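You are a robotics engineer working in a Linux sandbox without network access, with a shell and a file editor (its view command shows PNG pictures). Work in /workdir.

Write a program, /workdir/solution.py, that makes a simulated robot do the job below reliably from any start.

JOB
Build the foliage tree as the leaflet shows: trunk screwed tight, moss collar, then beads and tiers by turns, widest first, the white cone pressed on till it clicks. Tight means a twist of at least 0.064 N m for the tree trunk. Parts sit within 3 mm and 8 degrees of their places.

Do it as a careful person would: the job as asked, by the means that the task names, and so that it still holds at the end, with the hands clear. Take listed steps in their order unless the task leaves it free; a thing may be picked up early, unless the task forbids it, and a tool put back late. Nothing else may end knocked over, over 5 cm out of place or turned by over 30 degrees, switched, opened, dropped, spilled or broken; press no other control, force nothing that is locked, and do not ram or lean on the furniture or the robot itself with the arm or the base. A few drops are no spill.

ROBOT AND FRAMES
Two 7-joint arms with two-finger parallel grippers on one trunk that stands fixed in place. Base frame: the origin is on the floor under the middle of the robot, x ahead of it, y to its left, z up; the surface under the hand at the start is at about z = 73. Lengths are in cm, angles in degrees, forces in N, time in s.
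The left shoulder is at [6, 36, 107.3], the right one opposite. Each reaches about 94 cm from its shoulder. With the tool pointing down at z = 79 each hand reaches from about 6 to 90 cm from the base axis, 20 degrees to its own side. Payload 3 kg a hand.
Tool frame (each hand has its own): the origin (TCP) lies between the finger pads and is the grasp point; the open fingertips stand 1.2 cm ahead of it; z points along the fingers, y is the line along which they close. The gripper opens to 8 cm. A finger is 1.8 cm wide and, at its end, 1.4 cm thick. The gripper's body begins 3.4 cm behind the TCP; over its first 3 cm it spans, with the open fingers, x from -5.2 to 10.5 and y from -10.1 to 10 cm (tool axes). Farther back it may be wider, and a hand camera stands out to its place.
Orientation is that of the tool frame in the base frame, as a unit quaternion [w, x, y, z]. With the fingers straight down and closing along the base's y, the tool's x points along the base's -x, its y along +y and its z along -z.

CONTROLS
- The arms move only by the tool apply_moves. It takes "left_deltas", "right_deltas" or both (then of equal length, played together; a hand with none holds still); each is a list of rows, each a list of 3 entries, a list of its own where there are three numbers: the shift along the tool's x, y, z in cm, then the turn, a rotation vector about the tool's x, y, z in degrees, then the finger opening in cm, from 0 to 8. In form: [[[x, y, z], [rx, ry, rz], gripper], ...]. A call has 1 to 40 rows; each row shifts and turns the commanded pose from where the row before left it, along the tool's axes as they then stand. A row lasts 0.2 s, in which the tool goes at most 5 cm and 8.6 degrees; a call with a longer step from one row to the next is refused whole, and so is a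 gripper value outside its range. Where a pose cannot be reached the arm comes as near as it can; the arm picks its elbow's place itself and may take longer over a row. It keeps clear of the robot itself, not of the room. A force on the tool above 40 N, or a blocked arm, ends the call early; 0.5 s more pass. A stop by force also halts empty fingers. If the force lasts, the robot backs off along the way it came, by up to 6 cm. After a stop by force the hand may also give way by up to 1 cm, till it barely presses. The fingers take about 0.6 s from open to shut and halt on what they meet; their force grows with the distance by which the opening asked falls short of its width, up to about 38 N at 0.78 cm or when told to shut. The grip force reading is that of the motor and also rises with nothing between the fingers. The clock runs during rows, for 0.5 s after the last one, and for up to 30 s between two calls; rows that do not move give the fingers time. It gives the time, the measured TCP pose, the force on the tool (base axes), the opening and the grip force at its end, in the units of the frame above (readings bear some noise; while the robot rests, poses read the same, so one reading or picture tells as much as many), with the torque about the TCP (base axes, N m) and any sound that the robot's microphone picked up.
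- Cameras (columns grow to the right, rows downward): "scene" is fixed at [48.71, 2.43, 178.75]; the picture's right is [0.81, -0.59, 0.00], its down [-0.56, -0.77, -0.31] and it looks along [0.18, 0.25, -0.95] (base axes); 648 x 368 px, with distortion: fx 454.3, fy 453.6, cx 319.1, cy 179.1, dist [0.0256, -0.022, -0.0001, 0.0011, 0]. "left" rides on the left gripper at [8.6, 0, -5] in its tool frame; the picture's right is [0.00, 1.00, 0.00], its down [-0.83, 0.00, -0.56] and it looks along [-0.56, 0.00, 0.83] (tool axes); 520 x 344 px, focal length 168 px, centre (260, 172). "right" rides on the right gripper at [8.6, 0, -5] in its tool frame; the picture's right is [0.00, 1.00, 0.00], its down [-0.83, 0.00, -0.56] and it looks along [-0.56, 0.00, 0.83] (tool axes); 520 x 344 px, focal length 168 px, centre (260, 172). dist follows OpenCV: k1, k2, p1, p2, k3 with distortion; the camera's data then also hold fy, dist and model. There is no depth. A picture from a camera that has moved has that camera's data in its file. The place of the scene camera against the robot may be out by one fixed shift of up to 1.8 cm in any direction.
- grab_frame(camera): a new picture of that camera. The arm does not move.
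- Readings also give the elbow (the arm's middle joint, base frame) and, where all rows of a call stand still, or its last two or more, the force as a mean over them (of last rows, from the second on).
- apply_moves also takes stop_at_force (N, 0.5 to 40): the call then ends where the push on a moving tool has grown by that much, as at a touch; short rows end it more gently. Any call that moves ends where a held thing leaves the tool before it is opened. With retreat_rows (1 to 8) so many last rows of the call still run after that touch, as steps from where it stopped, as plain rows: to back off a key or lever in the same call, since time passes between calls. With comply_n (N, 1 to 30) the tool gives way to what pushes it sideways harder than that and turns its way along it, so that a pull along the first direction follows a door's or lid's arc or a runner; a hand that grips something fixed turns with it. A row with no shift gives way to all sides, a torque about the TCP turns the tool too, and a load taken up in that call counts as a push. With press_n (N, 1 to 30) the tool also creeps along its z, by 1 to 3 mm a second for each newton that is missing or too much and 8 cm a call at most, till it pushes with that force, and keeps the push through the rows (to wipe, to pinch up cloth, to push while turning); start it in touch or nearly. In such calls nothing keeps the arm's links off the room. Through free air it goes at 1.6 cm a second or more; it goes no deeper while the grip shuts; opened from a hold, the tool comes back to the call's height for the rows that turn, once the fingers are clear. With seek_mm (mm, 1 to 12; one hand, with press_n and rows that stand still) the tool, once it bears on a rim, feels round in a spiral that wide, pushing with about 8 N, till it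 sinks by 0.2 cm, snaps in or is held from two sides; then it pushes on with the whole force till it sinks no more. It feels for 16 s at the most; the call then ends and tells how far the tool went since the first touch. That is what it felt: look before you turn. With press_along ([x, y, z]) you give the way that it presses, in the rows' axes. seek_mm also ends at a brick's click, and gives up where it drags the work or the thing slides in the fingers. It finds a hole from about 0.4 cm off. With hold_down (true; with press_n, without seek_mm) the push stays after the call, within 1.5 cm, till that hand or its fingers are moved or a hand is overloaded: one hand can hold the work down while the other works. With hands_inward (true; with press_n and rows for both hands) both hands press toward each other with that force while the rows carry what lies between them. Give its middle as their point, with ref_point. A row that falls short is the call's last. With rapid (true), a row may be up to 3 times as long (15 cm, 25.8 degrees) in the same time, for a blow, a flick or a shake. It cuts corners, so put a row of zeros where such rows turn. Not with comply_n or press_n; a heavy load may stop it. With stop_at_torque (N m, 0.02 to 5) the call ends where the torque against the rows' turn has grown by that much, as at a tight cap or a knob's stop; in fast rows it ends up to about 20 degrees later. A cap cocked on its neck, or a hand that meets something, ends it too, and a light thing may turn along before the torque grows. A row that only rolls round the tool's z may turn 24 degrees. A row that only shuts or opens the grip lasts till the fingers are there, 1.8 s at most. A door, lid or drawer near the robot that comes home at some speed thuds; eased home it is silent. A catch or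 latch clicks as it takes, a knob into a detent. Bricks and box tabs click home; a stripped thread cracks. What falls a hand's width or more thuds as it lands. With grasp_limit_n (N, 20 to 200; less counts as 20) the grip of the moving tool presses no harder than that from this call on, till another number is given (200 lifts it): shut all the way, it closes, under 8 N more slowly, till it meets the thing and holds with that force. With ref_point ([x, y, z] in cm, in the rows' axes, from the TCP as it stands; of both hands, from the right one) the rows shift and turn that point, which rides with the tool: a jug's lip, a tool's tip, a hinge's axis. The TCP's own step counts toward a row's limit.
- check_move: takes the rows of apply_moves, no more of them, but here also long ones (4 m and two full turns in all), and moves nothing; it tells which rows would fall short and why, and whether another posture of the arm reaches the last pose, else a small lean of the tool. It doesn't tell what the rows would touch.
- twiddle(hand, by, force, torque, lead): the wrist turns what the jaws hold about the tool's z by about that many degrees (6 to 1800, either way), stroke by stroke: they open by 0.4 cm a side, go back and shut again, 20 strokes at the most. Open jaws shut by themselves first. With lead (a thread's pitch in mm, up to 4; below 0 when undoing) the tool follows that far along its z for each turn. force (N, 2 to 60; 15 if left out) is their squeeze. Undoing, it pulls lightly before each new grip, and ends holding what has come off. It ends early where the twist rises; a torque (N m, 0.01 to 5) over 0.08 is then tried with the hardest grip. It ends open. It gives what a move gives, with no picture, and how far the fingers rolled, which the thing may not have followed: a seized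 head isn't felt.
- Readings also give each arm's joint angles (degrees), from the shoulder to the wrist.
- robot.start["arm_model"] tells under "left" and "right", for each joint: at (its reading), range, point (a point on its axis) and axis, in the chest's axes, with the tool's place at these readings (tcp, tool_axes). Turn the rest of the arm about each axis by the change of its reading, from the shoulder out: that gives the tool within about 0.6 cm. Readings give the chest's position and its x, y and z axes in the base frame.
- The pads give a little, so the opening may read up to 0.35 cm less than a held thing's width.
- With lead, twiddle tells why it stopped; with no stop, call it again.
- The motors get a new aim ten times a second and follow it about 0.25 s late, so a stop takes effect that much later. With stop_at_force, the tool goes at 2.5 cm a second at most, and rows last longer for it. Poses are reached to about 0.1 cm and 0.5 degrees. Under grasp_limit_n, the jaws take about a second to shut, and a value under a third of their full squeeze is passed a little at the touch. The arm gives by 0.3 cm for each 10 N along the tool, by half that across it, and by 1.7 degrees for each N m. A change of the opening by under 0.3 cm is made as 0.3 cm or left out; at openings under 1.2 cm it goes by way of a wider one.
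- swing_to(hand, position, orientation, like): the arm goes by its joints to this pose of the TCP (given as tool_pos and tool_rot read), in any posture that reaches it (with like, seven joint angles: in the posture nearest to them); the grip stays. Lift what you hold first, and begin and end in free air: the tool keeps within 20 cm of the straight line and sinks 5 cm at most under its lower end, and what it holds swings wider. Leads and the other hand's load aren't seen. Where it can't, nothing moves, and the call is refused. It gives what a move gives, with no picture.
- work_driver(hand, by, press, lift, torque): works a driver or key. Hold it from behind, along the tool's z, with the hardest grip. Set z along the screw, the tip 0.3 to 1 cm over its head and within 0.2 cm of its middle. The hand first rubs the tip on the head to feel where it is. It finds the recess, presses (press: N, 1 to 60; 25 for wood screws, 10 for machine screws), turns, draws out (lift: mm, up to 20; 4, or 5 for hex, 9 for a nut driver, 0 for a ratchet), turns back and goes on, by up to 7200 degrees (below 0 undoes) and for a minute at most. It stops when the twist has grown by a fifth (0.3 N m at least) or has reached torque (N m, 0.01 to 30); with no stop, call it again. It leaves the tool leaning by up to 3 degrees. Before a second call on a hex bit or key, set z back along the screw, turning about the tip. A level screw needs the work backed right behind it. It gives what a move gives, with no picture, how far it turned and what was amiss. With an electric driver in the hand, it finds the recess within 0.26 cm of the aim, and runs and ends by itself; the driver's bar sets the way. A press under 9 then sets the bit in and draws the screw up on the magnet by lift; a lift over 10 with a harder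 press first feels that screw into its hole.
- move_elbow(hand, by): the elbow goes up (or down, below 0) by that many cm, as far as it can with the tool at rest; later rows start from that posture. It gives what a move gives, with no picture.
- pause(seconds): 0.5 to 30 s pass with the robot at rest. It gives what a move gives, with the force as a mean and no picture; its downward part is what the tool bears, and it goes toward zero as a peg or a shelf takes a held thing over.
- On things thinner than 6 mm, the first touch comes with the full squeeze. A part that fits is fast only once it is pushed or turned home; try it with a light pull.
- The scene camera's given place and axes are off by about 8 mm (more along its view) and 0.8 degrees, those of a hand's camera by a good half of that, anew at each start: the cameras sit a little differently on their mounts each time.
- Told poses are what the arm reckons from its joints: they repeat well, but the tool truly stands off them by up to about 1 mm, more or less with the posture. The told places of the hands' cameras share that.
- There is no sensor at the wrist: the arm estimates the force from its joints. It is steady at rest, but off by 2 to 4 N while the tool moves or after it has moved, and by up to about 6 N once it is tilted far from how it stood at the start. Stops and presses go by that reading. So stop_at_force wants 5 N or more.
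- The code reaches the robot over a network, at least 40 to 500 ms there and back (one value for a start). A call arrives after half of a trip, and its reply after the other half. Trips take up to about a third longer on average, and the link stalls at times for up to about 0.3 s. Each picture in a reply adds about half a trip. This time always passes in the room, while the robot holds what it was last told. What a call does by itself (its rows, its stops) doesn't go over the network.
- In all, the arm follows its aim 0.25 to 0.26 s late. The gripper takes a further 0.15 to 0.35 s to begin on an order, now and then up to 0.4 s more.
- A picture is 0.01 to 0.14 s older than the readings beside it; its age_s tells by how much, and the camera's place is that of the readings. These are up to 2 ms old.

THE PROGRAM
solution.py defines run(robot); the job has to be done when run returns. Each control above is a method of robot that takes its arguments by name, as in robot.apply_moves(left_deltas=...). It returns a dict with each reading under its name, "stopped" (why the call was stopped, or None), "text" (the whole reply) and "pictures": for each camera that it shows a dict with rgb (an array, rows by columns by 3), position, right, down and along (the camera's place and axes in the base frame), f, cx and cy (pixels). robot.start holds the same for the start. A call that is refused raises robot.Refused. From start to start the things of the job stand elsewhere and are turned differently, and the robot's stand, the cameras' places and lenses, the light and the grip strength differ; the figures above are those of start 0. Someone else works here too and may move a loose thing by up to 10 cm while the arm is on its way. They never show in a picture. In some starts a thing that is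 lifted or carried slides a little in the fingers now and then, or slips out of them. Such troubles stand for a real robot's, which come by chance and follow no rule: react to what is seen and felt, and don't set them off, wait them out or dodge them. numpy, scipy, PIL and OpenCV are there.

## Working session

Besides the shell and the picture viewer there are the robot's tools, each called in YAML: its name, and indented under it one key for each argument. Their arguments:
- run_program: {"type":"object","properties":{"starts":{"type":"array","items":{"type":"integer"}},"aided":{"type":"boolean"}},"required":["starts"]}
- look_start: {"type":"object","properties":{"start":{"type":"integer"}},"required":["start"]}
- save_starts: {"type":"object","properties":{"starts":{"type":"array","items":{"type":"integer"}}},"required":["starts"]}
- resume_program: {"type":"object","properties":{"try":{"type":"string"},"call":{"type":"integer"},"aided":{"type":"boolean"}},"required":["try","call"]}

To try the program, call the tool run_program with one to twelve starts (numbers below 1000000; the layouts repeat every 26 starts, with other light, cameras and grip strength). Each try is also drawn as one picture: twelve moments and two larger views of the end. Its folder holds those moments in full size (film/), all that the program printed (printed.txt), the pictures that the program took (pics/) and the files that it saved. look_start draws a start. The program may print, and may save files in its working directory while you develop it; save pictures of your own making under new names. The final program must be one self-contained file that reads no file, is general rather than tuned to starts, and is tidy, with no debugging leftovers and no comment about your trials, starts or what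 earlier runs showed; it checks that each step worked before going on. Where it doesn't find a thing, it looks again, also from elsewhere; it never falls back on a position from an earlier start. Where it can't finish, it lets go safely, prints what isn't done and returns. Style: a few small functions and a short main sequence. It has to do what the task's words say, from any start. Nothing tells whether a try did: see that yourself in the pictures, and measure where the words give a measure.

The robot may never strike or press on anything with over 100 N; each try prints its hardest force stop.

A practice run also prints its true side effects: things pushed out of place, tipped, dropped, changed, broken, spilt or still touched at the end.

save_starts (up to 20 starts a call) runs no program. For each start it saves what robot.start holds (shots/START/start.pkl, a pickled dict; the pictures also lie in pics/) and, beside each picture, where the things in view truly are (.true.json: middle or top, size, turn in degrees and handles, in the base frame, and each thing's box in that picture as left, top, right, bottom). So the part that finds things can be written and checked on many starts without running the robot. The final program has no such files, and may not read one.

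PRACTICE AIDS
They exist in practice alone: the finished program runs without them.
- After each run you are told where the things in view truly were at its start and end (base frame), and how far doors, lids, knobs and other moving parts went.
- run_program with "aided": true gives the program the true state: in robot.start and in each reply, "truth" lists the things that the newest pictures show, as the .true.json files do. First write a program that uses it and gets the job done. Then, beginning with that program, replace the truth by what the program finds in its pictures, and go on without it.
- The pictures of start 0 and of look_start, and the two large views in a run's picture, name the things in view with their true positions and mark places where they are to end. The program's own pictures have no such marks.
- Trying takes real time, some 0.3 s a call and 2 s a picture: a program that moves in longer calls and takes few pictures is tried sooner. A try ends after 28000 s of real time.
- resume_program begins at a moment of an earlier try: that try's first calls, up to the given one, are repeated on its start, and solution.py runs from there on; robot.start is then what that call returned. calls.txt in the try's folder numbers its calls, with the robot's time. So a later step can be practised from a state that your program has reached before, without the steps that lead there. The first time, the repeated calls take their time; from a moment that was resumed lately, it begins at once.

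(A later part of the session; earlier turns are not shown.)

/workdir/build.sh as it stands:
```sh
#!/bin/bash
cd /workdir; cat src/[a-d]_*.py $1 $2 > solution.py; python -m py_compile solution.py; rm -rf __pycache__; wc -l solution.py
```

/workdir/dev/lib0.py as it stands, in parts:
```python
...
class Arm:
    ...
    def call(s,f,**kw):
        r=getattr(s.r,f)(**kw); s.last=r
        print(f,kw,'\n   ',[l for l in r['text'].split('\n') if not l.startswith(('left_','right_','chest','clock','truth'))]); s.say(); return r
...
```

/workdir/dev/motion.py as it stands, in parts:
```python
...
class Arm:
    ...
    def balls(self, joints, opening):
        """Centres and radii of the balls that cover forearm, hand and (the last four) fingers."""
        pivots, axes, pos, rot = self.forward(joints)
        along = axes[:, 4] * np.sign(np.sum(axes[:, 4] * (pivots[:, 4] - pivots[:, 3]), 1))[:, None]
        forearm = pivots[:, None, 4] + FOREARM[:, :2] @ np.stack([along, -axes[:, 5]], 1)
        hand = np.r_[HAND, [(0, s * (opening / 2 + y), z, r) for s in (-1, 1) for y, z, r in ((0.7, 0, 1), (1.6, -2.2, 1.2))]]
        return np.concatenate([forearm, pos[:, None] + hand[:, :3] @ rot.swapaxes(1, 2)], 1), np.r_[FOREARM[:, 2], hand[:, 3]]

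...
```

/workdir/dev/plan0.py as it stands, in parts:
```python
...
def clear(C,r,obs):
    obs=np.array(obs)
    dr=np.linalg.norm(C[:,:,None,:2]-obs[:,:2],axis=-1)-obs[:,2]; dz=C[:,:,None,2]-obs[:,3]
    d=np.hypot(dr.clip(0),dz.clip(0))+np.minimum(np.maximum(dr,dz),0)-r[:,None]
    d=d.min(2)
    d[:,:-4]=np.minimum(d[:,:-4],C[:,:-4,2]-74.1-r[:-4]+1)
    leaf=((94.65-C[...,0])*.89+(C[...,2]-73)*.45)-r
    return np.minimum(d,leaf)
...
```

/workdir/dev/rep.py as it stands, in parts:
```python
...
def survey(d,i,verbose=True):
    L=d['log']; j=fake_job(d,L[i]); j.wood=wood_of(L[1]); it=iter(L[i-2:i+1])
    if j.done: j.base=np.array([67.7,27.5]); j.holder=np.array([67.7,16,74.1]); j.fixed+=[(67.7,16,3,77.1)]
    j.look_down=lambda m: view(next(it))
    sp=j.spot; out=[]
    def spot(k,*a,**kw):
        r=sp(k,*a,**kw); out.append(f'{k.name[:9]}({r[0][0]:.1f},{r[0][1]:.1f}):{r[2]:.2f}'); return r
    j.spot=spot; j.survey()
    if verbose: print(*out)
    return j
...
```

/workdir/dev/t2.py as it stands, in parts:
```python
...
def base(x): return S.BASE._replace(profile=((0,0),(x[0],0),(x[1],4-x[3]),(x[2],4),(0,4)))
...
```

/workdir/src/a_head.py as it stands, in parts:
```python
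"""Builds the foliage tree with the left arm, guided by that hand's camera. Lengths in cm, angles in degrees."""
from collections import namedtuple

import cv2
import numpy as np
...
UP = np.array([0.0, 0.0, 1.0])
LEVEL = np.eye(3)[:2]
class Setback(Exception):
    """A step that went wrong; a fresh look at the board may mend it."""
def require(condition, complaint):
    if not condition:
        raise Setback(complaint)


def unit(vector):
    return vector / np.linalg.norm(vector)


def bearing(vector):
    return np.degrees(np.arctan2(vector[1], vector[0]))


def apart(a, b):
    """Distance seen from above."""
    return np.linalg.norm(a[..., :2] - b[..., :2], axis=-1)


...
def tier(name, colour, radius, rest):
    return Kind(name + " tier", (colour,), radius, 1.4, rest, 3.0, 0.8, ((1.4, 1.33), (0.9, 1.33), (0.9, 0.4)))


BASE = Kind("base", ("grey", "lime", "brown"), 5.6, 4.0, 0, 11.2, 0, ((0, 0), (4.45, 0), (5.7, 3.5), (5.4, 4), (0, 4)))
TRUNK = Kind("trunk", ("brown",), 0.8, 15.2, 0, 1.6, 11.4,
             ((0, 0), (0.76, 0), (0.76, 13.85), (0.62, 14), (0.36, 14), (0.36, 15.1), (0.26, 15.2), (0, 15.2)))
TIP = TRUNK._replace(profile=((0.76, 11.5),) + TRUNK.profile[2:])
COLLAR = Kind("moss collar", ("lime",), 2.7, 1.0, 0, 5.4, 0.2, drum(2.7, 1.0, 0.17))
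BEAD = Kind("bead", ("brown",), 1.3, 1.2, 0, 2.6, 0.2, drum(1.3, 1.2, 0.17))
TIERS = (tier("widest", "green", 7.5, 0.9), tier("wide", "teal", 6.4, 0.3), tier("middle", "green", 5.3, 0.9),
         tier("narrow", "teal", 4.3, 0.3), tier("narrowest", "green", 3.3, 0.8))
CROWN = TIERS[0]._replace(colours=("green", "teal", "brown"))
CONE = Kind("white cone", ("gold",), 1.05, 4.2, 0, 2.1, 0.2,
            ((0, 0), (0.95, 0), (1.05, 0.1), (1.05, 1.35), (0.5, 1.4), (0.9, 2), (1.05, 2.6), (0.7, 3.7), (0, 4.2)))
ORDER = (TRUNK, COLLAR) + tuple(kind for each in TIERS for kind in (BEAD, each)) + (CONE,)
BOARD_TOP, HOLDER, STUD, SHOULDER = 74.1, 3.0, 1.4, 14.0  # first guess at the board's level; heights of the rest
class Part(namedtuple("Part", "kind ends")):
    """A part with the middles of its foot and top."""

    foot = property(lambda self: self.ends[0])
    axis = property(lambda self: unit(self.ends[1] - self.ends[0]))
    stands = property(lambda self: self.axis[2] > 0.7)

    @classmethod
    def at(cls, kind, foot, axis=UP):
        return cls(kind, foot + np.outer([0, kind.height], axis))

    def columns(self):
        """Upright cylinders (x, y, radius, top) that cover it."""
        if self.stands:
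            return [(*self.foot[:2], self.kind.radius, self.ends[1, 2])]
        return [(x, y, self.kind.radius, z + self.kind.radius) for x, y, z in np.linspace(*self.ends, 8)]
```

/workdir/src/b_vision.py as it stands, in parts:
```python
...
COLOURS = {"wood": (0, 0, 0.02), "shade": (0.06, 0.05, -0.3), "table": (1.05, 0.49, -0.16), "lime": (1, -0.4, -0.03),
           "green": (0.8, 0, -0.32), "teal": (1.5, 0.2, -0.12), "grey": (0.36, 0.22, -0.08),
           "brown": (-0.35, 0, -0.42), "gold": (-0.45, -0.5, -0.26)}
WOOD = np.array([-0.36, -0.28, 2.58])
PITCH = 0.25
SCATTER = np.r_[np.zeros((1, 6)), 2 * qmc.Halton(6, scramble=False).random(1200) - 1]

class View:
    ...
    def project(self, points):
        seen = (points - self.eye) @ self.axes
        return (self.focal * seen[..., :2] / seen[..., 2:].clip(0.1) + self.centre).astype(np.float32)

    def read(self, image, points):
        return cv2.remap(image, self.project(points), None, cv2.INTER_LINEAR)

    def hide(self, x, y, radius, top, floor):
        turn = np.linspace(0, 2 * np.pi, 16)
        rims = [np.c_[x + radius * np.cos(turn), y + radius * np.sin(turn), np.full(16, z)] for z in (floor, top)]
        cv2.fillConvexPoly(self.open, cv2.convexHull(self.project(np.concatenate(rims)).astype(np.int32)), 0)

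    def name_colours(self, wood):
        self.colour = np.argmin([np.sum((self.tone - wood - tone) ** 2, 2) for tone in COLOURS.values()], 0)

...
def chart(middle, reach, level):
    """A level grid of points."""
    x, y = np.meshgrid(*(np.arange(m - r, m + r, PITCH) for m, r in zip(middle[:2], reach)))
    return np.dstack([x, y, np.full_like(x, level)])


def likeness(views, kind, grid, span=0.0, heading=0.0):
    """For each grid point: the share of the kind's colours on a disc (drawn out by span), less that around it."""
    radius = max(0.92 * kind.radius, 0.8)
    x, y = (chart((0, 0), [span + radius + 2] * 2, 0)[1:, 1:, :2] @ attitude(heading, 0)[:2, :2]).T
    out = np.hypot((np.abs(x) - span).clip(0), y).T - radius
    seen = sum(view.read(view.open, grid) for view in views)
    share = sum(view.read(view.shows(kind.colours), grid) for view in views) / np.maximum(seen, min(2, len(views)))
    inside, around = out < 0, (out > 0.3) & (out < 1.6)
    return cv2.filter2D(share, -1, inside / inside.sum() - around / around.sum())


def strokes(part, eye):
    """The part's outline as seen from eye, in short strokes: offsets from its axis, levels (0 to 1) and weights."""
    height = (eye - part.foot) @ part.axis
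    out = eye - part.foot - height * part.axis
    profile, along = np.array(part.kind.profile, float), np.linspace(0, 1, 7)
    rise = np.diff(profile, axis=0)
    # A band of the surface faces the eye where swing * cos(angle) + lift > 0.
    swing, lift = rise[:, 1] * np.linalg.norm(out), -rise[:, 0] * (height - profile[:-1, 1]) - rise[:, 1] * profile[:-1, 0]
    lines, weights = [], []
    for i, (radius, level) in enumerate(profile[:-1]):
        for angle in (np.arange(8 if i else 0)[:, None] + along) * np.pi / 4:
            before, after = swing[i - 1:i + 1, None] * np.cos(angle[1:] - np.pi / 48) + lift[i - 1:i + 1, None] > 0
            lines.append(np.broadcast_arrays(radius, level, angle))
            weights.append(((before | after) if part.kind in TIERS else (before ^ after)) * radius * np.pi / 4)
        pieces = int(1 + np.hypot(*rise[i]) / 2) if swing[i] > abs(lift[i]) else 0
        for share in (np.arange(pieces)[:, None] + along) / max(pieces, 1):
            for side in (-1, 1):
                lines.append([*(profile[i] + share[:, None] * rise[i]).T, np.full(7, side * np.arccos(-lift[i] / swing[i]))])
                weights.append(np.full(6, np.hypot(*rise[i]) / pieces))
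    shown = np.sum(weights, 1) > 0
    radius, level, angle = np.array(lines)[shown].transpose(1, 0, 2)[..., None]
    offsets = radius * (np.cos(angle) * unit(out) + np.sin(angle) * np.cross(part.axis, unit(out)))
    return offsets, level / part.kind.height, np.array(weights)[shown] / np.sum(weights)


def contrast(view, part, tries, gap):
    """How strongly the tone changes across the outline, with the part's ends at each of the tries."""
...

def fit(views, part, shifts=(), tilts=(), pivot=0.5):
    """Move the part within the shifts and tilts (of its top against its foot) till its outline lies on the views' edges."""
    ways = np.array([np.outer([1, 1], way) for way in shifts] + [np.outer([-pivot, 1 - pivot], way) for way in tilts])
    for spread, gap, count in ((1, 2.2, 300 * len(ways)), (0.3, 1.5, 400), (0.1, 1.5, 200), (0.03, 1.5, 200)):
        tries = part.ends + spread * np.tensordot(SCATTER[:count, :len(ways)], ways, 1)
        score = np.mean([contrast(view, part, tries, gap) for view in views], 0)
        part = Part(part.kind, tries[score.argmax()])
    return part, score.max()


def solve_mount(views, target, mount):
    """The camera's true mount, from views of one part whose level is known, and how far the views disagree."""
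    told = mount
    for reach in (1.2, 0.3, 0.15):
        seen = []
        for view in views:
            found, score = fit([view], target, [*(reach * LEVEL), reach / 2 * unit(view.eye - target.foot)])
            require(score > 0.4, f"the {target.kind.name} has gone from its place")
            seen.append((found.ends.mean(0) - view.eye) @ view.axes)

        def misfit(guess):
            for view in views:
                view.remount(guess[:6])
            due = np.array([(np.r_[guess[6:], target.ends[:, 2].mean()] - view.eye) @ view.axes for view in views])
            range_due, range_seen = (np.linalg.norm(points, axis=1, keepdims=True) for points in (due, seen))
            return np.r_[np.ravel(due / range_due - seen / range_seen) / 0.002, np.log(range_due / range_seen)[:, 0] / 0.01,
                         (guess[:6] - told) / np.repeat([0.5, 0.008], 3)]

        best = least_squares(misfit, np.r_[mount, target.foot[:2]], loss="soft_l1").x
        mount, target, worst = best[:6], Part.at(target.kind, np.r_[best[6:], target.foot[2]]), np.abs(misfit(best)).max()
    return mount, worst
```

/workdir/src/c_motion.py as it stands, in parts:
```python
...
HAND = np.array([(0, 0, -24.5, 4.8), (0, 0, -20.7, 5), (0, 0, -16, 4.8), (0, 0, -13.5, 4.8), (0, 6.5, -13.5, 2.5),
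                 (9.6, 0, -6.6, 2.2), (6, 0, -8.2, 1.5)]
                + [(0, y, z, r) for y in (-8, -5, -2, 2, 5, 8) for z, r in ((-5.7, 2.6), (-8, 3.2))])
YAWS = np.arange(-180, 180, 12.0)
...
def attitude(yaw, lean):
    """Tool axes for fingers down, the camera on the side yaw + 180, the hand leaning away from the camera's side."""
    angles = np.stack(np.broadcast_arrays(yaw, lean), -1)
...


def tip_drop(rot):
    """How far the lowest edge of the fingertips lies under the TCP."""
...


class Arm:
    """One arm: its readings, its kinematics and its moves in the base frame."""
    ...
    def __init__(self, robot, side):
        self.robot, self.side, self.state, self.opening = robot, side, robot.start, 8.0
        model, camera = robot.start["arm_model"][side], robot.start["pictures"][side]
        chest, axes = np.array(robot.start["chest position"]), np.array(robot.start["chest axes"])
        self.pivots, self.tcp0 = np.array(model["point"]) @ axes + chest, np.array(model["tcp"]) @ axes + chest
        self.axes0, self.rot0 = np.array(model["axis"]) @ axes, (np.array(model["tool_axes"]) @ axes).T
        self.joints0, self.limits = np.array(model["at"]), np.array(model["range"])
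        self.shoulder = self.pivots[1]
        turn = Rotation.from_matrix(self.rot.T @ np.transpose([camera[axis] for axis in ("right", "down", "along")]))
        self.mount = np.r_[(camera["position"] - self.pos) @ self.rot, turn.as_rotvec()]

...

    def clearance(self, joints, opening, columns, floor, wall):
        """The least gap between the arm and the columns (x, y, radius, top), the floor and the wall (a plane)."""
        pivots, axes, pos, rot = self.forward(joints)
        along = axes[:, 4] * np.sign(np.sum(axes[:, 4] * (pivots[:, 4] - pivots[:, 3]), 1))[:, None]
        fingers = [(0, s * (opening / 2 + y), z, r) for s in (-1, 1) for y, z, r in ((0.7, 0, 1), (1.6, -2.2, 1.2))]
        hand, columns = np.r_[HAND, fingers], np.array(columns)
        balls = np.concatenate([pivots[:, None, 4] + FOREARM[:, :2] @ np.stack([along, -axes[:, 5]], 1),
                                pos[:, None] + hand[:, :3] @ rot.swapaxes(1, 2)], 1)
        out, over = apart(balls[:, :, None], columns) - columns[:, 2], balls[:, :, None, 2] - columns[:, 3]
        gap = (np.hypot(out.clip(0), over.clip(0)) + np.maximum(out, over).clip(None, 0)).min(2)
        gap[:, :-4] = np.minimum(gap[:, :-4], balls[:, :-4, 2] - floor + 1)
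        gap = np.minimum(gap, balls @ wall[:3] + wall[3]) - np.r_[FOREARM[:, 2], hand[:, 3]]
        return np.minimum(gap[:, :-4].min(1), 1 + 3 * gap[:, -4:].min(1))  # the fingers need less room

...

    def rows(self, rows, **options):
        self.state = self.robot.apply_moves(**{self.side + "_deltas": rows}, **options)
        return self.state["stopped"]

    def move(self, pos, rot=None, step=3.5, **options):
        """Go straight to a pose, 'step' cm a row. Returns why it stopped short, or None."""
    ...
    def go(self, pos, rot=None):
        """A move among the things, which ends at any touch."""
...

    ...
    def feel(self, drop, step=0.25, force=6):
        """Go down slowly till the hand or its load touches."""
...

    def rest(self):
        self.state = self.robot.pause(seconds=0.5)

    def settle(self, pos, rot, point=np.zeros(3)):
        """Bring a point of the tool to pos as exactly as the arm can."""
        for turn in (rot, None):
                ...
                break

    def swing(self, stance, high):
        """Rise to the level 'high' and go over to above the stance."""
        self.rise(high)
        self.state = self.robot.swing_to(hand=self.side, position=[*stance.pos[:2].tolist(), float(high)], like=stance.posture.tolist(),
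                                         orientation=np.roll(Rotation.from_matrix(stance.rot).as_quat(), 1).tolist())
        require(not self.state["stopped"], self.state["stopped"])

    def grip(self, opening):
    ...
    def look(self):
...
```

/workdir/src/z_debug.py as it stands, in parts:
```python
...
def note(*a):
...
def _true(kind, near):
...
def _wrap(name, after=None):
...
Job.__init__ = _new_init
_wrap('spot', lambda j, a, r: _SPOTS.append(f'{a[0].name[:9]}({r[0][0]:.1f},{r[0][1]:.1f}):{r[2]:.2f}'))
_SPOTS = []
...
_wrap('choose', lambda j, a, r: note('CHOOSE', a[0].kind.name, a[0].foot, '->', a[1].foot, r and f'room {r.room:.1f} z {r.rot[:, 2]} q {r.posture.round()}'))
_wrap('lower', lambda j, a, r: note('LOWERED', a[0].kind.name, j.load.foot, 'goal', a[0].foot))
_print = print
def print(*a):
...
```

```bash
cd /workdir; mkdir -p old; cp -r src old/src_015; python - <<'E'
import re
def sub(f,a,b):
    s=open(f).read(); assert s.count(a)==1,(f,a,s.count(a)); open(f,'w').write(s.replace(a,b))
A='src/a_head.py'
sub(A,'from collections import namedtuple\n','from collections import namedtuple\nfrom copy import copy\n')
sub(A,'((1.4, 1.33), (0.9, 1.33), (0.9, 0.4))','((1.4, 1.35), (0.86, 1.35), (0.86, 0.4))')
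sub(A,'TIP = TRUNK._replace(profile=((0.76, 11.5),) + TRUNK.profile[2:])\n',
 'TIP, FOOT = ((0.76, 11.5),) + TRUNK.profile[2:], ((0, 0), (0.66, 0), (0.76, 0.1), (0.76, 2))  # the trunk\'s ends\n')
sub(A,'''4.2, 0, 2.1, 0.2,
            ((0, 0), (0.95, 0), (1.05, 0.1), (1.05, 1.35), (0.5, 1.4), (0.9, 2), (1.05, 2.6), (0.7, 3.7), (0, 4.2)))''',
 '''4.2, 0, 2.1, 0.2, ((0, 0), (0.9, 0), (1, 0.1), (1, 3.3), (0.6, 4.1), (0, 4.2)))''')
sub(A,'''    foot = property(lambda self: self.ends[0])
''','''    foot = property(lambda self: self.ends[0])
    middle = property(lambda self: self.ends.mean(0))
''')
sub(A,'''    def columns(self):
        """Upright cylinders (x, y, radius, top) that cover it."""
        if self.stands:
            return [(*self.foot[:2], self.kind.radius, self.ends[1, 2])]
        return [(x, y, self.kind.radius, z + self.kind.radius) for x, y, z in np.linspace(*self.ends, 8)]
''','''    @classmethod
    def about(cls, kind, middle, axis):
        return cls.at(kind, middle - kind.height / 2 * axis, axis)


def columns(parts):
    """Upright cylinders (x, y, radius, top) that cover the parts. A tier's leaves lie lower than its hub."""
    return [(x, y, part.kind.radius, z - 0.6 * (part.kind in TIERS) + part.kind.radius * (not part.stands))
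            for part in parts for x, y, z in np.linspace(*part.ends[::-1], 1 if part.stands else 8)]
''')
B='src/b_vision.py'
sub(B,'''    def hide(self, x, y, radius, top, floor):
        turn = np.linspace(0, 2 * np.pi, 16)
        rims = [np.c_[x + radius * np.cos(turn), y + radius * np.sin(turn), np.full(16, z)] for z in (floor, top)]
        cv2.fillConvexPoly(self.open, cv2.convexHull(self.project(np.concatenate(rims)).astype(np.int32)), 0)
''','''    def without(self, hidden, floor):
        """The same view, blind to the columns given."""
        view = copy(self)
        view.open = self.open.copy()
        for x, y, radius, top in hidden:
            rims = np.concatenate([[x, y, z] + (radius + 0.5) * compass(np.arange(0, 360, 24)) for z in (floor, top)])
            cv2.fillConvexPoly(view.open, cv2.convexHull(self.project(rims).astype(np.int32)), 0)
        return view
''')
sub(A,'''def apart(a, b):''','''def compass(bearings):
    """Level unit vectors."""
    angles = np.radians(bearings)
    return np.stack([np.cos(angles), np.sin(angles), 0 * angles], -1)


def apart(a, b):''')
sub(B,'''@ attitude(heading, 0)[:2, :2]).T''','''@ compass([heading, heading + 90])[:, :2].T).T''')
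sub(B,'''def strokes(part, eye):''','''def rim_colour(views, part, wood):
    """The colour that shows beside the trunk where the part should be."""
    radius, level, sides = (0.95, 0.6, np.arange(0, 51, 10)) if part.kind is CONE else (1.05, 0.9, np.arange(30, 81, 10))
    rims = (part.foot + level * UP + radius * compass(bearing(view.eye - part.foot) + np.array([sides, -sides])) for view in views)
    tone = np.median([view.read(view.tone, rim) for view, rim in zip(views, rims)], (0, 1, 2)) - wood
    return min(("grey", "lime", "green", "brown", "gold"), key=lambda name: np.linalg.norm(tone - COLOURS[name]))


def strokes(part, eye):''')
s=open(B).read()
i,j=s.index('def fit('),s.index('def solve_mount')
s=s[:i]+'''def fit(views, part, shifts=(), tilt=0.0, pivot=0.5, profile=None):
    """Shift and tilt (by up to that slope) the part till its outline lies on the views' edges. Returns it with a score."""
    kind, across = part.kind, np.linalg.svd([part.axis])[2][1:]
    ways = np.array([np.outer([1, 1], way) for way in shifts]
                    + [np.outer([-pivot, 1 - pivot], tilt * kind.height * way) for way in across if tilt])
    part = Part(kind._replace(profile=profile or kind.profile), part.ends)
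    for spread, gap, count in ((1, 2.2, 300 * len(ways)), (0.3, 1.5, 400), (0.1, 1.5, 200), (0.03, 1.5, 200)):
        tries = part.ends + spread * np.tensordot(SCATTER[:count, :len(ways)], ways, 1)
        score = np.mean([contrast(view, part, tries, gap) for view in views], 0)
        part = Part(part.kind, tries[score.argmax()])
    return Part.about(kind, part.middle, part.axis), score.max()


'''+s[j:]
s=s.replace('qmc.Halton(6, scramble=False).random(1200)','qmc.Halton(5, scramble=False).random(1500)').replace('np.zeros((1, 6))','np.zeros((1, 5))')
s=s.replace('found.ends.mean(0)','found.middle').replace('target.ends[:, 2].mean()','target.middle[2]')
open(B,'w').write(s)
C='src/c_motion.py'
sub(C,'''        self.robot, self.side, self.state, self.opening = robot, side, robot.start, 8.0
''','''        self.robot, self.side, self.state, self.opening, self.snapped = robot, side, robot.start, 8.0, False
''')
sub(C,'''    def rows(self, rows, **options):
        self.state = self.robot.apply_moves(**{self.side + "_deltas": rows}, **options)
        return self.state["stopped"]
''','''    def call(self, control, **arguments):
        """Use one of the robot's controls. Returns why it stopped, or None."""
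        self.state = getattr(self.robot, control)(**arguments)
        self.snapped |= "snap" in self.state["text"]
        return self.state["stopped"]

    def rows(self, rows, **options):
        return self.call("apply_moves", **{self.side + "_deltas": rows}, **options)
''')
sub(C,'''        self.state = self.robot.pause(seconds=0.5)''','''        self.call("pause", seconds=0.5)''')
sub(C,'''        self.state = self.robot.swing_to(hand=self.side, position=[*stance.pos[:2].tolist(), float(high)], like=stance.posture.tolist(),
                                         orientation=np.roll(Rotation.from_matrix(stance.rot).as_quat(), 1).tolist())
        require(not self.state["stopped"], self.state["stopped"])
''','''        stopped = self.call("swing_to", hand=self.side, position=[*stance.pos[:2].tolist(), float(high)], like=stance.posture.tolist(),
                            orientation=np.roll(Rotation.from_matrix(stance.rot).as_quat(), 1).tolist())
        require(not stopped, stopped)
''')
s=open(C).read()
s=s.replace('def clearance(self, joints, opening, columns, floor, wall)','def clearance(self, joints, opening, things, floor, wall)').replace('hand, columns = np.r_[HAND, fingers], np.array(columns)','hand, things = np.r_[HAND, fingers], np.array(things)').replace('apart(balls[:, :, None], columns) - columns[:, 2], balls[:, :, None, 2] - columns[:, 3]','apart(balls[:, :, None], things) - things[:, 2], balls[:, :, None, 2] - things[:, 3]').replace('and the columns (x, y, radius, top), the floor','and the things (as columns), the floor')
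open(C,'w').write(s)
E
cat > src/d_job.py <<'E'
# ------------------------------------------------------------------------------------------------------------ the job

AROUND = np.r_[[0 * UP], 0.16 * compass(np.arange(0, 360, 60)), 0.32 * compass(np.arange(0, 360, 40))]


def grips(part):
    """The TCP places and tool axes that hold the part, and a cost for each."""
    kind = part.kind
    if part.stands:
        choices, sink = (YAWS, np.arange(-10, 41, 10), [kind.tips]), 0
    else:
        along = np.arange(kind.tips + 1.4, kind.tips / 2, -2.5)
        choices, sink = (bearing(part.axis) + np.array([0, 180]), np.arange(-30, 51, 10), along), min(kind.radius - 0.2, 0.8)
    yaw, lean, along = (each.ravel() for each in np.meshgrid(*choices))
    rots = attitude(yaw, lean)
    cost = 0.025 * np.abs(lean - (0 if kind is TRUNK else 15)) - 0.05 * along
    return part.foot + np.outer(along, part.axis) + np.outer(tip_drop(rots) - sink, UP), rots, cost


def in_tool(part, pos, rot):
    return Part(part.kind, (part.ends - pos) @ rot)


def best(findings):
    """Of findings that end in a score, the best one."""
    return max(findings, key=lambda finding: finding[-1])


class Job:
    """What is known of the board and the parts, and the steps of the work."""

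    high = property(lambda self: self.floor + 29)
    shoulder = property(lambda self: self.floor + BASE.height + SHOULDER)
    pin = property(lambda self: self.floor + BASE.height + TRUNK.height)
    seat = property(lambda self: self.tree(self.done + 1)[-1])
    load = property(lambda self: Part(self.held.kind, self.arm.pos + self.held.ends @ self.arm.rot.T))
    holding = property(lambda self: self.held is not None and self.arm.gap > 0.6 * self.held.kind.width)

    def __init__(self, robot):
        self.robot, self.arm, self.done, self.setbacks = robot, Arm(robot, "left"), 0, 0
        self.floor, self.wall, self.ahead = BOARD_TOP, np.array([0, 0, 0, 99]), np.array([1.0, 0, 0])
        self.middle = self.half = self.wood = self.base = self.held = self.source = None
        self.views, self.loose, self.holder, self.calibrated, self.fumbled = [], [], [], False, False

    def tree(self, count):
        """The base and the first 'count' parts at their places."""
        parts, level = [Part.at(BASE, np.r_[self.base, self.floor])], self.floor + BASE.height
        for kind in ORDER[:count]:
            parts.append(Part.at(kind, np.r_[self.base, level]))
            level += kind.height * (kind is not TRUNK)
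        return parts

    def others(self, part=None):
        return [other for other in self.loose if other is not part] + self.tree(self.done)

    def plan(self, places, rots, cost, opening, things):
        room = [(0, 0, 0, 0)] + self.holder + columns(things)
        return self.arm.plan(np.broadcast_to(places, (len(rots), 3)), rots, cost, self.high, opening, room, self.floor, self.wall)

    # Looking

    def look_down(self, aim):
        rots = attitude(YAWS, 30)
        stances = self.plan(np.r_[aim[:2], self.high] - 14 * self.ahead, rots, -8 * rots[:, :, 2] @ self.ahead, 8, [])
        require(stances, "the arm can't get to where it would look from")
        self.arm.swing(stances[0], self.high)
        return self.arm.look()

    def look_closely(self, point):
        """Two views of a point, from its left and right and from as low as the things allow."""
        rots = attitude(YAWS, 15)
        for rise in range(4, 28, 4):
            lefts, rights = (self.plan(point + rise * UP + side * rots[:, :, 1], rots, -8 * rots[:, :, 2] @ self.ahead, 8, self.others())
                             for side in (-4, 4))
            for left, right in ((left, right) for left in lefts for right in rights if left.index == right.index):
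                self.arm.swing(left, self.high)
                return [self.arm.go(stance.pos, stance.rot) or self.arm.look() for stance in (left, right)]
        raise Setback("the arm can't get to where it would look from")

    def find_board(self):
        """The board is the largest patch of light wood; the leaflet stands behind it and leans back."""
        for aim in self.arm.shoulder + [(66, -10, 0), (66, -45, 0), (60, 25, 0)]:
            for _ in range(3):
                view, grid = self.look_down(aim), chart(aim, (40, 60), self.floor)
                tone = view.read(view.tone, grid)
                wood = (np.linalg.norm((tone - WOOD) * [1, 1, 0.3], axis=2) < 0.33) & (view.read(view.open, grid) > 0.9)
                patches = cv2.connectedComponents(cv2.morphologyEx(np.uint8(wood), cv2.MORPH_OPEN, np.ones((5, 5))))[1]
                patch = patches == 1 + np.argmax(np.bincount(patches.ravel(), minlength=2)[1:])
                if patch.sum() * PITCH ** 2 < 400:
                    break
                corners = cv2.boxPoints(cv2.minAreaRect(np.float32(grid[patch][:, :2])))
                short, long = sorted(np.diff(corners[:3], axis=0), key=np.linalg.norm)
                self.middle, self.half = np.r_[corners.mean(0), 0], np.linalg.norm([short, long], axis=1) / 2
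                self.ahead, self.wood = np.r_[unit(short) * np.sign(short[0]), 0], np.median(tone[patch], 0)
                if apart(aim, self.middle) < 4:
                    normal = 0.45 * UP - 0.89 * self.ahead
                    self.wall = np.r_[normal, -normal @ (self.middle + (self.half[0] + 2) * self.ahead + (self.floor - 1) * UP)]
                    return
                aim = self.middle
        self.middle = None
        raise Setback("the board is not in sight")

    def margin(self, points):
        """How far inside the board's edge the points lie."""
        return np.min(self.half - np.abs((points - self.middle) @ np.c_[self.ahead, np.cross(UP, self.ahead)]), -1)

    def spot(self, kind, levels, hidden=(), near=None, span=0.0, heading=0.0):
        """The likeliest place for a thing of this kind in the overhead views, and its likeness there."""
        views = [view.without(hidden, self.floor) for view in self.views]
        grid = chart(self.middle, np.abs(np.c_[self.ahead, np.cross(UP, self.ahead)][:2]) @ self.half + 12, self.floor)
        score = np.mean([likeness(views, kind, grid + level * UP, span, heading) for level in levels], 0)
        on_table = -likeness(views, kind._replace(colours=("table", "wood")), grid, span, heading)
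        score = np.where(self.margin(grid) > 0, score, np.minimum(score, on_table) - 0.1)
        score -= sum(apart(grid, other.foot) < (other.kind.radius if kind in TIERS else 2) for other in self.loose)
        score -= near is not None and apart(grid, near) > 11
        return grid.reshape(-1, 3)[score.argmax()], score.max()

    def survey(self):
        """Look over the whole board, after a setback from elsewhere, for the tree and the parts that are still loose."""
        middle, along = self.middle + (0, 12, -5)[self.setbacks % 3] * self.ahead, 0.55 * self.half[1] * np.cross(UP, self.ahead)
        self.views, self.loose = [self.look_down(middle + side * along) for side in (0, 1, -1)], []
        for view in self.views:
            view.name_colours(self.wood)
        crown, level = (CROWN, 6.5) if TIERS[0] in ORDER[:self.done] else (BASE, 3.7)
        foot, score = self.spot(crown, [level], near=self.base)
        require(score > 0.4, "the tree's base is not in sight")
        if not self.done or apart(foot, self.base) > 1.5:
            self.base = foot[:2]
        if not self.done:
            self.find_trunk()
        hidden = columns(self.others()) + self.holder
        for kind in sorted(ORDER[max(1, self.done):], key=lambda kind: -kind.radius):
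            foot, score = self.spot(kind, [1.2 if kind in TIERS else 0.7], hidden)
            if score > 0.33:
                self.loose.append(Part.at(kind, foot + kind.rest * UP))
                hidden += [(*foot[:2], 0.8, self.floor + 2)] * (kind in TIERS)

    def find_trunk(self):
        """The trunk stands in its holder or on the base, or else it lies somewhere."""
        foot = self.spot(TRUNK, range(5, 15))[0]
        trunk, score = fit(self.views, Part.at(TRUNK, foot + (BASE.height + 0.3) * UP * (apart(foot, self.base) < BASE.radius)), 1.5 * LEVEL)
        if score < 0.45:
            heading, middle, _ = best((heading, *self.spot(TRUNK, [1, 2.5], span=7, heading=heading)) for heading in range(0, 180, 10))
            trunk, score = fit(self.views, Part.about(TRUNK, middle + 2 * UP, compass(heading)), 1.5 * np.eye(3), 0.3)
        require(score > 0.4, "the trunk is not in sight")
        if trunk.stands and not self.holder:
            self.holder = [(*foot[:2], 3, self.floor + HOLDER)]
        self.loose.append(trunk)

    def find_stray(self, kind):
        """A small part that has fallen onto the tree or its base, in a list."""
        hidden = columns(self.tree(self.done)[1:2]) + self.holder
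        level, foot, score = best((level, *self.spot(kind, [level], hidden, self.base)) for level in range(3, 20))
        return [Part.at(kind, foot + (level - 0.7) * UP)] * int(score > 0.33 and kind not in TIERS)

    def examine(self, part):
        """See from close by how a loose part stands or lies."""
        kind, toward = part.kind, bearing(self.arm.shoulder - part.foot)
        views = self.look_closely(part.ends[1] if part.stands else part.middle + 6 * UP)
        found, score = fit(views, part, 1.2 * LEVEL, profile=TIP if kind is TRUNK and part.stands else None)
        guesses = [part] * (kind is not TRUNK and score < 0.55) + [part, Part(kind, part.ends[::-1])] * (not part.stands)
        if guesses and kind in (BEAD, CONE):
            axes = compass(toward + np.arange(-75, 90 if kind is BEAD else 270, 30))
            guesses += [Part.at(kind, part.foot + kind.radius * UP - 0.6 * axis, axis) for axis in axes]
        found, score = best([(found, score + 0.08 * part.stands)]
                            + [fit(views, guess, np.diag([1, 1, 1.6]), min(0.35, 1.5 / kind.height)) for guess in guesses])
        require(score > 0.42, f"the {kind.name} has gone from its place")
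        self.loose = [found if other is part else other for other in self.loose]
        return found

    def calibrate(self):
        """Feel the board's level beside the collar, and find the camera's mount from views of it from two sides."""
        collar = next((part for part in self.loose if part.kind is COLLAR), None)
        require(collar, "the moss collar is not in sight")
        things = [Part(part.kind._replace(radius=part.kind.radius + 5 * (part.kind is TRUNK)), part.ends) for part in self.others(collar)]
        collar = fit(self.views, collar, [*(1.5 * LEVEL), 3 * UP])[0]
        places, rots, _ = grips(collar)
        stances = self.plan(places, rots, 3 * np.abs(rots[:, 2, 0]), 8, things)
        opposite = [stance for stance in stances if stance.rot[:, 1] @ stances[0].rot[:, 1] < -0.9]
        require(opposite, "there is no room to look round the moss collar")
        views = []
        for stance in (stances[0], opposite[0]):
            self.arm.swing(stance, self.high)
            for side, rise in ((0, 16), (-5, 7), (5, 7), (0, 3)):
                self.arm.go(stance.pos + side * stance.rot[:, 1] + rise * UP, stance.rot)
                views.append(self.arm.look())
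        require(self.arm.feel(5, step=0.15), "the fingers did not find the board")
        self.arm.rest()
        floor = self.arm.pos[2] - tip_drop(self.arm.rot)
        self.arm.rise(self.arm.pos[2] + 5)
        mount, worst = solve_mount(views, Part.at(COLLAR, np.r_[collar.foot[:2], floor]), self.arm.mount)
        require(worst < 6, "the views of the moss collar disagree")
        self.arm.mount, self.floor, self.calibrated = mount, floor, True

    def sight_trunk(self, views):
        """Measure where the trunk stands; False if it isn't about where it was."""
        tip, score = fit(views, self.tree(1)[1], 1.2 * LEVEL, profile=TIP)
        if score > 0.45:
            self.base = tip.foot[:2]
        return score > 0.45

    def inspect(self):
        """Look at the tree and count the next part as done if it is home. Returns it, in a list, if it is caught on the tip."""
        kind = self.seat.kind
        views = self.look_closely(np.r_[self.base, self.pin + 4 * (kind is CONE)])
        if self.fumbled:
            caught, score = fit(views, Part.at(kind, np.r_[self.base, self.shoulder + 0.7]), np.diag([0.7, 0.7, 0.8]), 0.3)
            if score > 0.55:
                return [caught]
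        if self.arm.snapped if kind is CONE else self.sight_trunk(views):
            self.done += rim_colour(views, self.seat, self.wood) == ("green" if kind in TIERS else kind.colours[0])
        elif kind is CONE:
            self.sight_trunk(views)
        return []

    # Handling

    def deliveries(self, held, rot, goal, things):
        """The stances that bring a part, held with the tool axes rot, to its goal."""
        if goal.stands:
            yaws, rot = YAWS, Rotation.align_vectors(UP, rot @ held.axis)[0].as_matrix() @ rot
        else:
            yaws = bearing(goal.axis) - bearing(rot @ held.axis) + np.array([-20, 0, 20])
        rots = Rotation.from_rotvec(np.outer(yaws, UP), degrees=True).as_matrix() @ rot
        return self.plan(goal.foot - rots @ held.foot, rots, np.zeros(len(rots)), held.kind.width + 1.2, things)

    def choose(self, part, goal, things):
        """A stance in which to take the part so that it can be brought to its goal, or None."""
        tried = set()
        for stance in self.plan(*grips(part), part.kind.width + 1.6, self.others(part)):
            held = in_tool(part, stance.pos, stance.rot)
            hold = tuple(held.ends.round(1).ravel())
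            if hold not in tried and (held.axis[2] < 0.1 or not goal.stands) and self.deliveries(held, stance.rot, goal, things):
                return stance
            tried.add(hold)

    def take(self, part, stance):
        """Look at the part once more from just above it, and grip it."""
        arm, kind, tall = self.arm, part.kind, part.kind is TRUNK and part.stands
        arm.swing(stance, self.high)
        arm.go(stance.pos + (7 if tall else 4.5) * UP, stance.rot)
        found, score = fit([arm.look()], part, 0.8 * LEVEL, profile=TIP if tall else None)
        require(score > 0.42, f"the {kind.name} has gone from its place")
        pos, arm.opening = stance.pos + found.foot - part.foot, kind.width + 1.6
        arm.settle(pos + (3 if tall else 1.2) * UP, stance.rot)
        arm.feel(arm.pos[2] - pos[2], step=0.3)
        require(arm.pos[2] - pos[2] < 0.5, f"the fingers landed on something by the {kind.name}")
        arm.grip(0)
        require(-0.6 < arm.gap - kind.width < 0.3, f"the fingers missed the {kind.name}")
        self.source, self.held = found, Part(kind, in_tool(found, arm.pos, arm.rot).ends * [1, 0, 1])
        self.loose = [other for other in self.loose if other is not part]

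    def carry(self, goal, level, things):
        """Bring the held part's foot over its goal, to the level given."""
        stances = self.deliveries(self.held, self.arm.rot, goal, things)
        require(stances, f"the {goal.kind.name} can't be brought to its place")
        self.arm.swing(stances[0], self.high)
        self.arm.go(stances[0].pos + (level - goal.foot[2]) * UP, stances[0].rot)

    def touch_off(self, side, level, lift):
        """Learn how far the held part has slid in the fingers: feel for a known level with it, a little to one side."""
        arm = self.arm
        arm.settle(arm.pos + side * arm.rot[:, 1], arm.rot)
        require(arm.feel(self.load.foot[2] - level + 0.7, step=0.2) and self.holding, f"the {self.held.kind.name} finds no footing")
        arm.rest()
        self.held = Part(self.held.kind, self.held.ends - (self.load.foot[2] - level) * arm.rot[2])
        arm.go(arm.pos + lift * UP)

    def lower(self, goal, rim):
        """Lower the held part from over a rim to its goal, feeling round till it goes in."""
        rot, level = Rotation.align_vectors(goal.axis, self.load.axis)[0].as_matrix() @ self.arm.rot, rim + 0.6
        for offset in AROUND:
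            self.arm.settle(np.r_[goal.foot[:2], level] + offset, rot, self.held.foot)
            self.arm.feel(level - goal.foot[2], step=0.2)
            require(self.holding, f"the {goal.kind.name} slipped out")
            if self.load.foot[2] < goal.foot[2] + 0.7:
                return
            level = self.load.foot[2] + 0.4
        raise Setback(f"the {goal.kind.name} does not go on")

    def release(self):
        """Let go, rise clear and open wide."""
        self.arm.grip(self.held.kind.width + 1.4 if self.held else max(self.arm.opening, self.arm.gap + 1.4))
        self.held = None
        self.arm.move(np.r_[self.arm.pos[:2], min(self.high, self.arm.pos[2] + 6)])
        self.arm.opening = 8

    def set_down(self, goal):
        """Put the held part on the board, or the trunk into its holder."""
        level = goal.foot[2]
        self.carry(goal, level + HOLDER + 1.5, self.others())
        if goal.kind is TRUNK and goal.stands:
            self.lower(Part(TRUNK, goal.ends + UP), level + HOLDER + 0.5)
        self.arm.feel(self.load.foot[2] - level + 0.2)
        self.release()

    def free_places(self, part):
        """Places on the board, well clear of the tree and all else, those nearest the shoulder first."""
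        grid = chart(self.middle, (50, 50), self.floor)[::6, ::6].reshape(-1, 3)
        size = part.kind.radius if part.stands else part.kind.height / 2
        things = np.array(self.holder + columns(self.others(part)))
        free = (apart(grid[:, None], things) - things[:, 2]).min(1) > size + 4
        grid = grid[free & (self.margin(grid) > size + 3) & (apart(grid, self.base) > size + 17)]
        return grid[np.argsort(apart(grid, self.arm.shoulder))]

    def relocate(self, part):
        """Move a part to where it is easy to take; one that lies is turned with its top toward the arm."""
        kind = part.kind
        for place in self.free_places(part)[:40:4]:
            goal = (Part.at(kind, place + kind.rest * UP) if part.stands else
                    Part.about(kind, place + kind.radius * UP, compass(bearing(self.arm.shoulder - place))))
            stance = self.choose(part, goal, self.others(part))
            if stance:
                self.take(part, stance)
                return self.set_down(goal)
        raise Setback(f"the {kind.name} is out of the hand's reach")

    def cramped(self):
        """A part that can be taken now, but hardly once the tree stands."""
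        rings = [part for part in self.loose if part.kind is not TRUNK]
        for part in rings:
            built = max(i for i, kind in enumerate(ORDER) if kind is part.kind)
            now, later = (self.plan(*grips(part), part.kind.width + 1.6, things) for things in
                          (self.others(part), [other for other in rings if other is not part] + self.tree(built)))
            if now and not (later and later[0].room > 2):
                return part

    # Building

    def advance(self):
        """Check the last step, look over the board and do the next thing."""
        if self.middle is None:
            self.find_board()
        caught = self.inspect() if self.done else []
        if self.done == len(ORDER):
            return
        self.survey()
        if not self.calibrated:
            return self.calibrate()
        cramped = None if self.done or self.fumbled else self.cramped()
        if cramped:
            return self.relocate(self.examine(cramped))
        kind = ORDER[self.done]
        parts = sorted((part for part in self.loose if part.kind is kind), key=lambda part: apart(part.foot, self.base))
        if kind is TRUNK and parts[0].stands and apart(parts[0].foot, self.base) < 0.8:
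            return self.screw_trunk()
        if len(parts) < ORDER[self.done:].count(kind):
            parts = caught or self.find_stray(kind) or parts
        require(parts, f"the {kind.name} is not in sight")
        self.fetch(parts[0] if caught and parts is caught else self.examine(parts[0]))

    def fetch(self, part):
        """Take the next part and put it on, or else move it to a better place."""
        kind, level = part.kind, self.seat.foot[2]
        level = level + 0.1 if kind in (TRUNK, CONE) else max(level + 0.2, self.pin - 3.9 - kind.tips)
        goal, things = Part.at(kind, np.r_[self.base, level]), [other for other in self.others(part) if other.kind is not TRUNK]
        stance = self.choose(part, goal, things)
        if not stance:
            return self.relocate(part)
        self.take(part, stance)
        self.fumbled = True
        (self.stand_trunk if kind is TRUNK else self.mount_part)(goal, things)
        self.fumbled = kind is TRUNK
        self.release()

    def stand_trunk(self, goal, things):
        """Stand the trunk on the base's stud."""
        arm, top = self.arm, self.floor + BASE.height
        self.carry(goal, top + STUD + 2, things)
        self.touch_off(3, top, STUD + 0.8)
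        view = arm.look()
        (trunk, seen), (base, score) = fit([view], self.load, (), 0.07, 0.83, FOOT), fit([view], self.tree(0)[0], 1.2 * LEVEL)
        require(seen > 0.4, "the trunk sits badly in the fingers")
        require(score > 0.33, "the base has gone from its place")
        self.held = in_tool(trunk, arm.pos, arm.rot)
        self.lower(Part.at(TRUNK, np.r_[base.foot[:2], goal.foot[2]]), top + STUD)
        require(self.load.foot[2] > top + 0.22, "the trunk has missed the stud")

    def screw_trunk(self):
        arm, tip = self.arm, np.r_[self.base, self.pin]
        require(self.sight_trunk(self.look_closely(tip + 0.4 * UP)), "the trunk is not standing on the base")
        pos = np.r_[self.base, self.shoulder - 1]
        stances = self.plan(pos, attitude(YAWS, 0), 0 * YAWS, 4, self.tree(0))
        require(stances, "the trunk is out of the hand's reach")
        arm.swing(stances[0], self.high)
        for rise in (4, 0):
            arm.settle(pos + rise * UP, stances[0].rot)
        for _ in range(4):
            stopped = arm.call("twiddle", hand=arm.side, by=1800, force=15, torque=0.11, lead=1.25)
            if stopped:
                break
        self.release()
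        require("torque asked" in (stopped or ""), "the trunk does not get tight")
        self.done, self.fumbled = 1, False

    def mount_part(self, goal, things):
        """Thread a ring onto the trunk, to slide home from there, or press the cone on."""
        arm, cone = self.arm, goal.kind is CONE
        self.carry(goal, self.pin + 2, things)
        self.touch_off(0.85 if cone else 1.1, self.pin, 0.6)
        arm.snapped = False
        self.lower(goal, self.pin)
        for force in (25, 35) * cone:
            if not arm.snapped:
                arm.feel(1.5, step=0.1, force=force)
        require(arm.snapped or not cone, "the cone does not click")

    def recover(self):
        """Put back what the hand still holds, and get it free."""
        try:
            if self.holding:
                self.set_down(self.source)
        except (Setback, self.robot.Refused):
            self.arm.feel(self.arm.pos[2] - self.floor, step=0.5)
        self.release()


def run(robot):
    idle, job = Arm(robot, "right"), Job(robot)
    idle.move(idle.shoulder + [36, -6, 1])
    tries, complaint = 0, ""
    while job.done < len(ORDER) and tries < 16:
        done = job.done
        try:
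            job.advance()
            job.setbacks = 0
        except (Setback, robot.Refused) as trouble:
            complaint, job.setbacks = str(trouble), job.setbacks + 1
            print("Setback:", complaint)
            job.recover()
        tries = 0 if job.done > done else tries + 1
    job.arm.move(np.r_[job.arm.pos[:2], job.high + 4])
    job.arm.move(job.arm.shoulder + [42, 6, 1])
    left = ", ".join(kind.name for kind in ORDER[job.done:])
    print(f"Not done ({complaint}): {left}." if left else "The tree is built.")
E
python - <<'E'
def sub(f,a,b):
    s=open(f).read(); assert s.count(a)==1,(f,a,s.count(a)); open(f,'w').write(s.replace(a,b))
Z='/workdir/src/z_debug.py'
sub(Z,"{r[2]:.2f}'))","{r[1]:.2f}'))")
sub(Z,"_wrap('lower',","_wrap('find_stray', lambda j, a, r: (note('STRAY', r, *_SPOTS), _SPOTS.clear()))\n_wrap('examine', lambda j, a, r: note('EXAMINED', r.kind.name, r.foot, r.axis, _true(r.kind, r)))\n_wrap('inspect', lambda j, a, r: note('INSPECTED done', j.done, 'base', j.base, r))\n_wrap('touch_off', lambda j, a, r: note('TOUCHED', j.held.kind.name, 'slid %.2f' % ((in_tool(j.source, *_TOOK[-1]).foot - j.held.foot) @ j.arm.rot[2]), j.load.foot))\n_TOOK = []\n_wrap('take', lambda j, a, r: _TOOK.append((j.arm.pos, j.arm.rot)))\n_wrap('lower',")
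R='/workdir/dev/rep.py'
sub(R,"j.holder=np.array([67.7,16,74.1]); j.fixed+=[(67.7,16,3,77.1)]","j.holder=[(67.7,16,3,77.1)]")
sub(R,"{r[2]:.2f}'); return r","{r[1]:.2f}'); return r")
E
./build.sh src/z_debug.py
```

```text
924 solution.py
```

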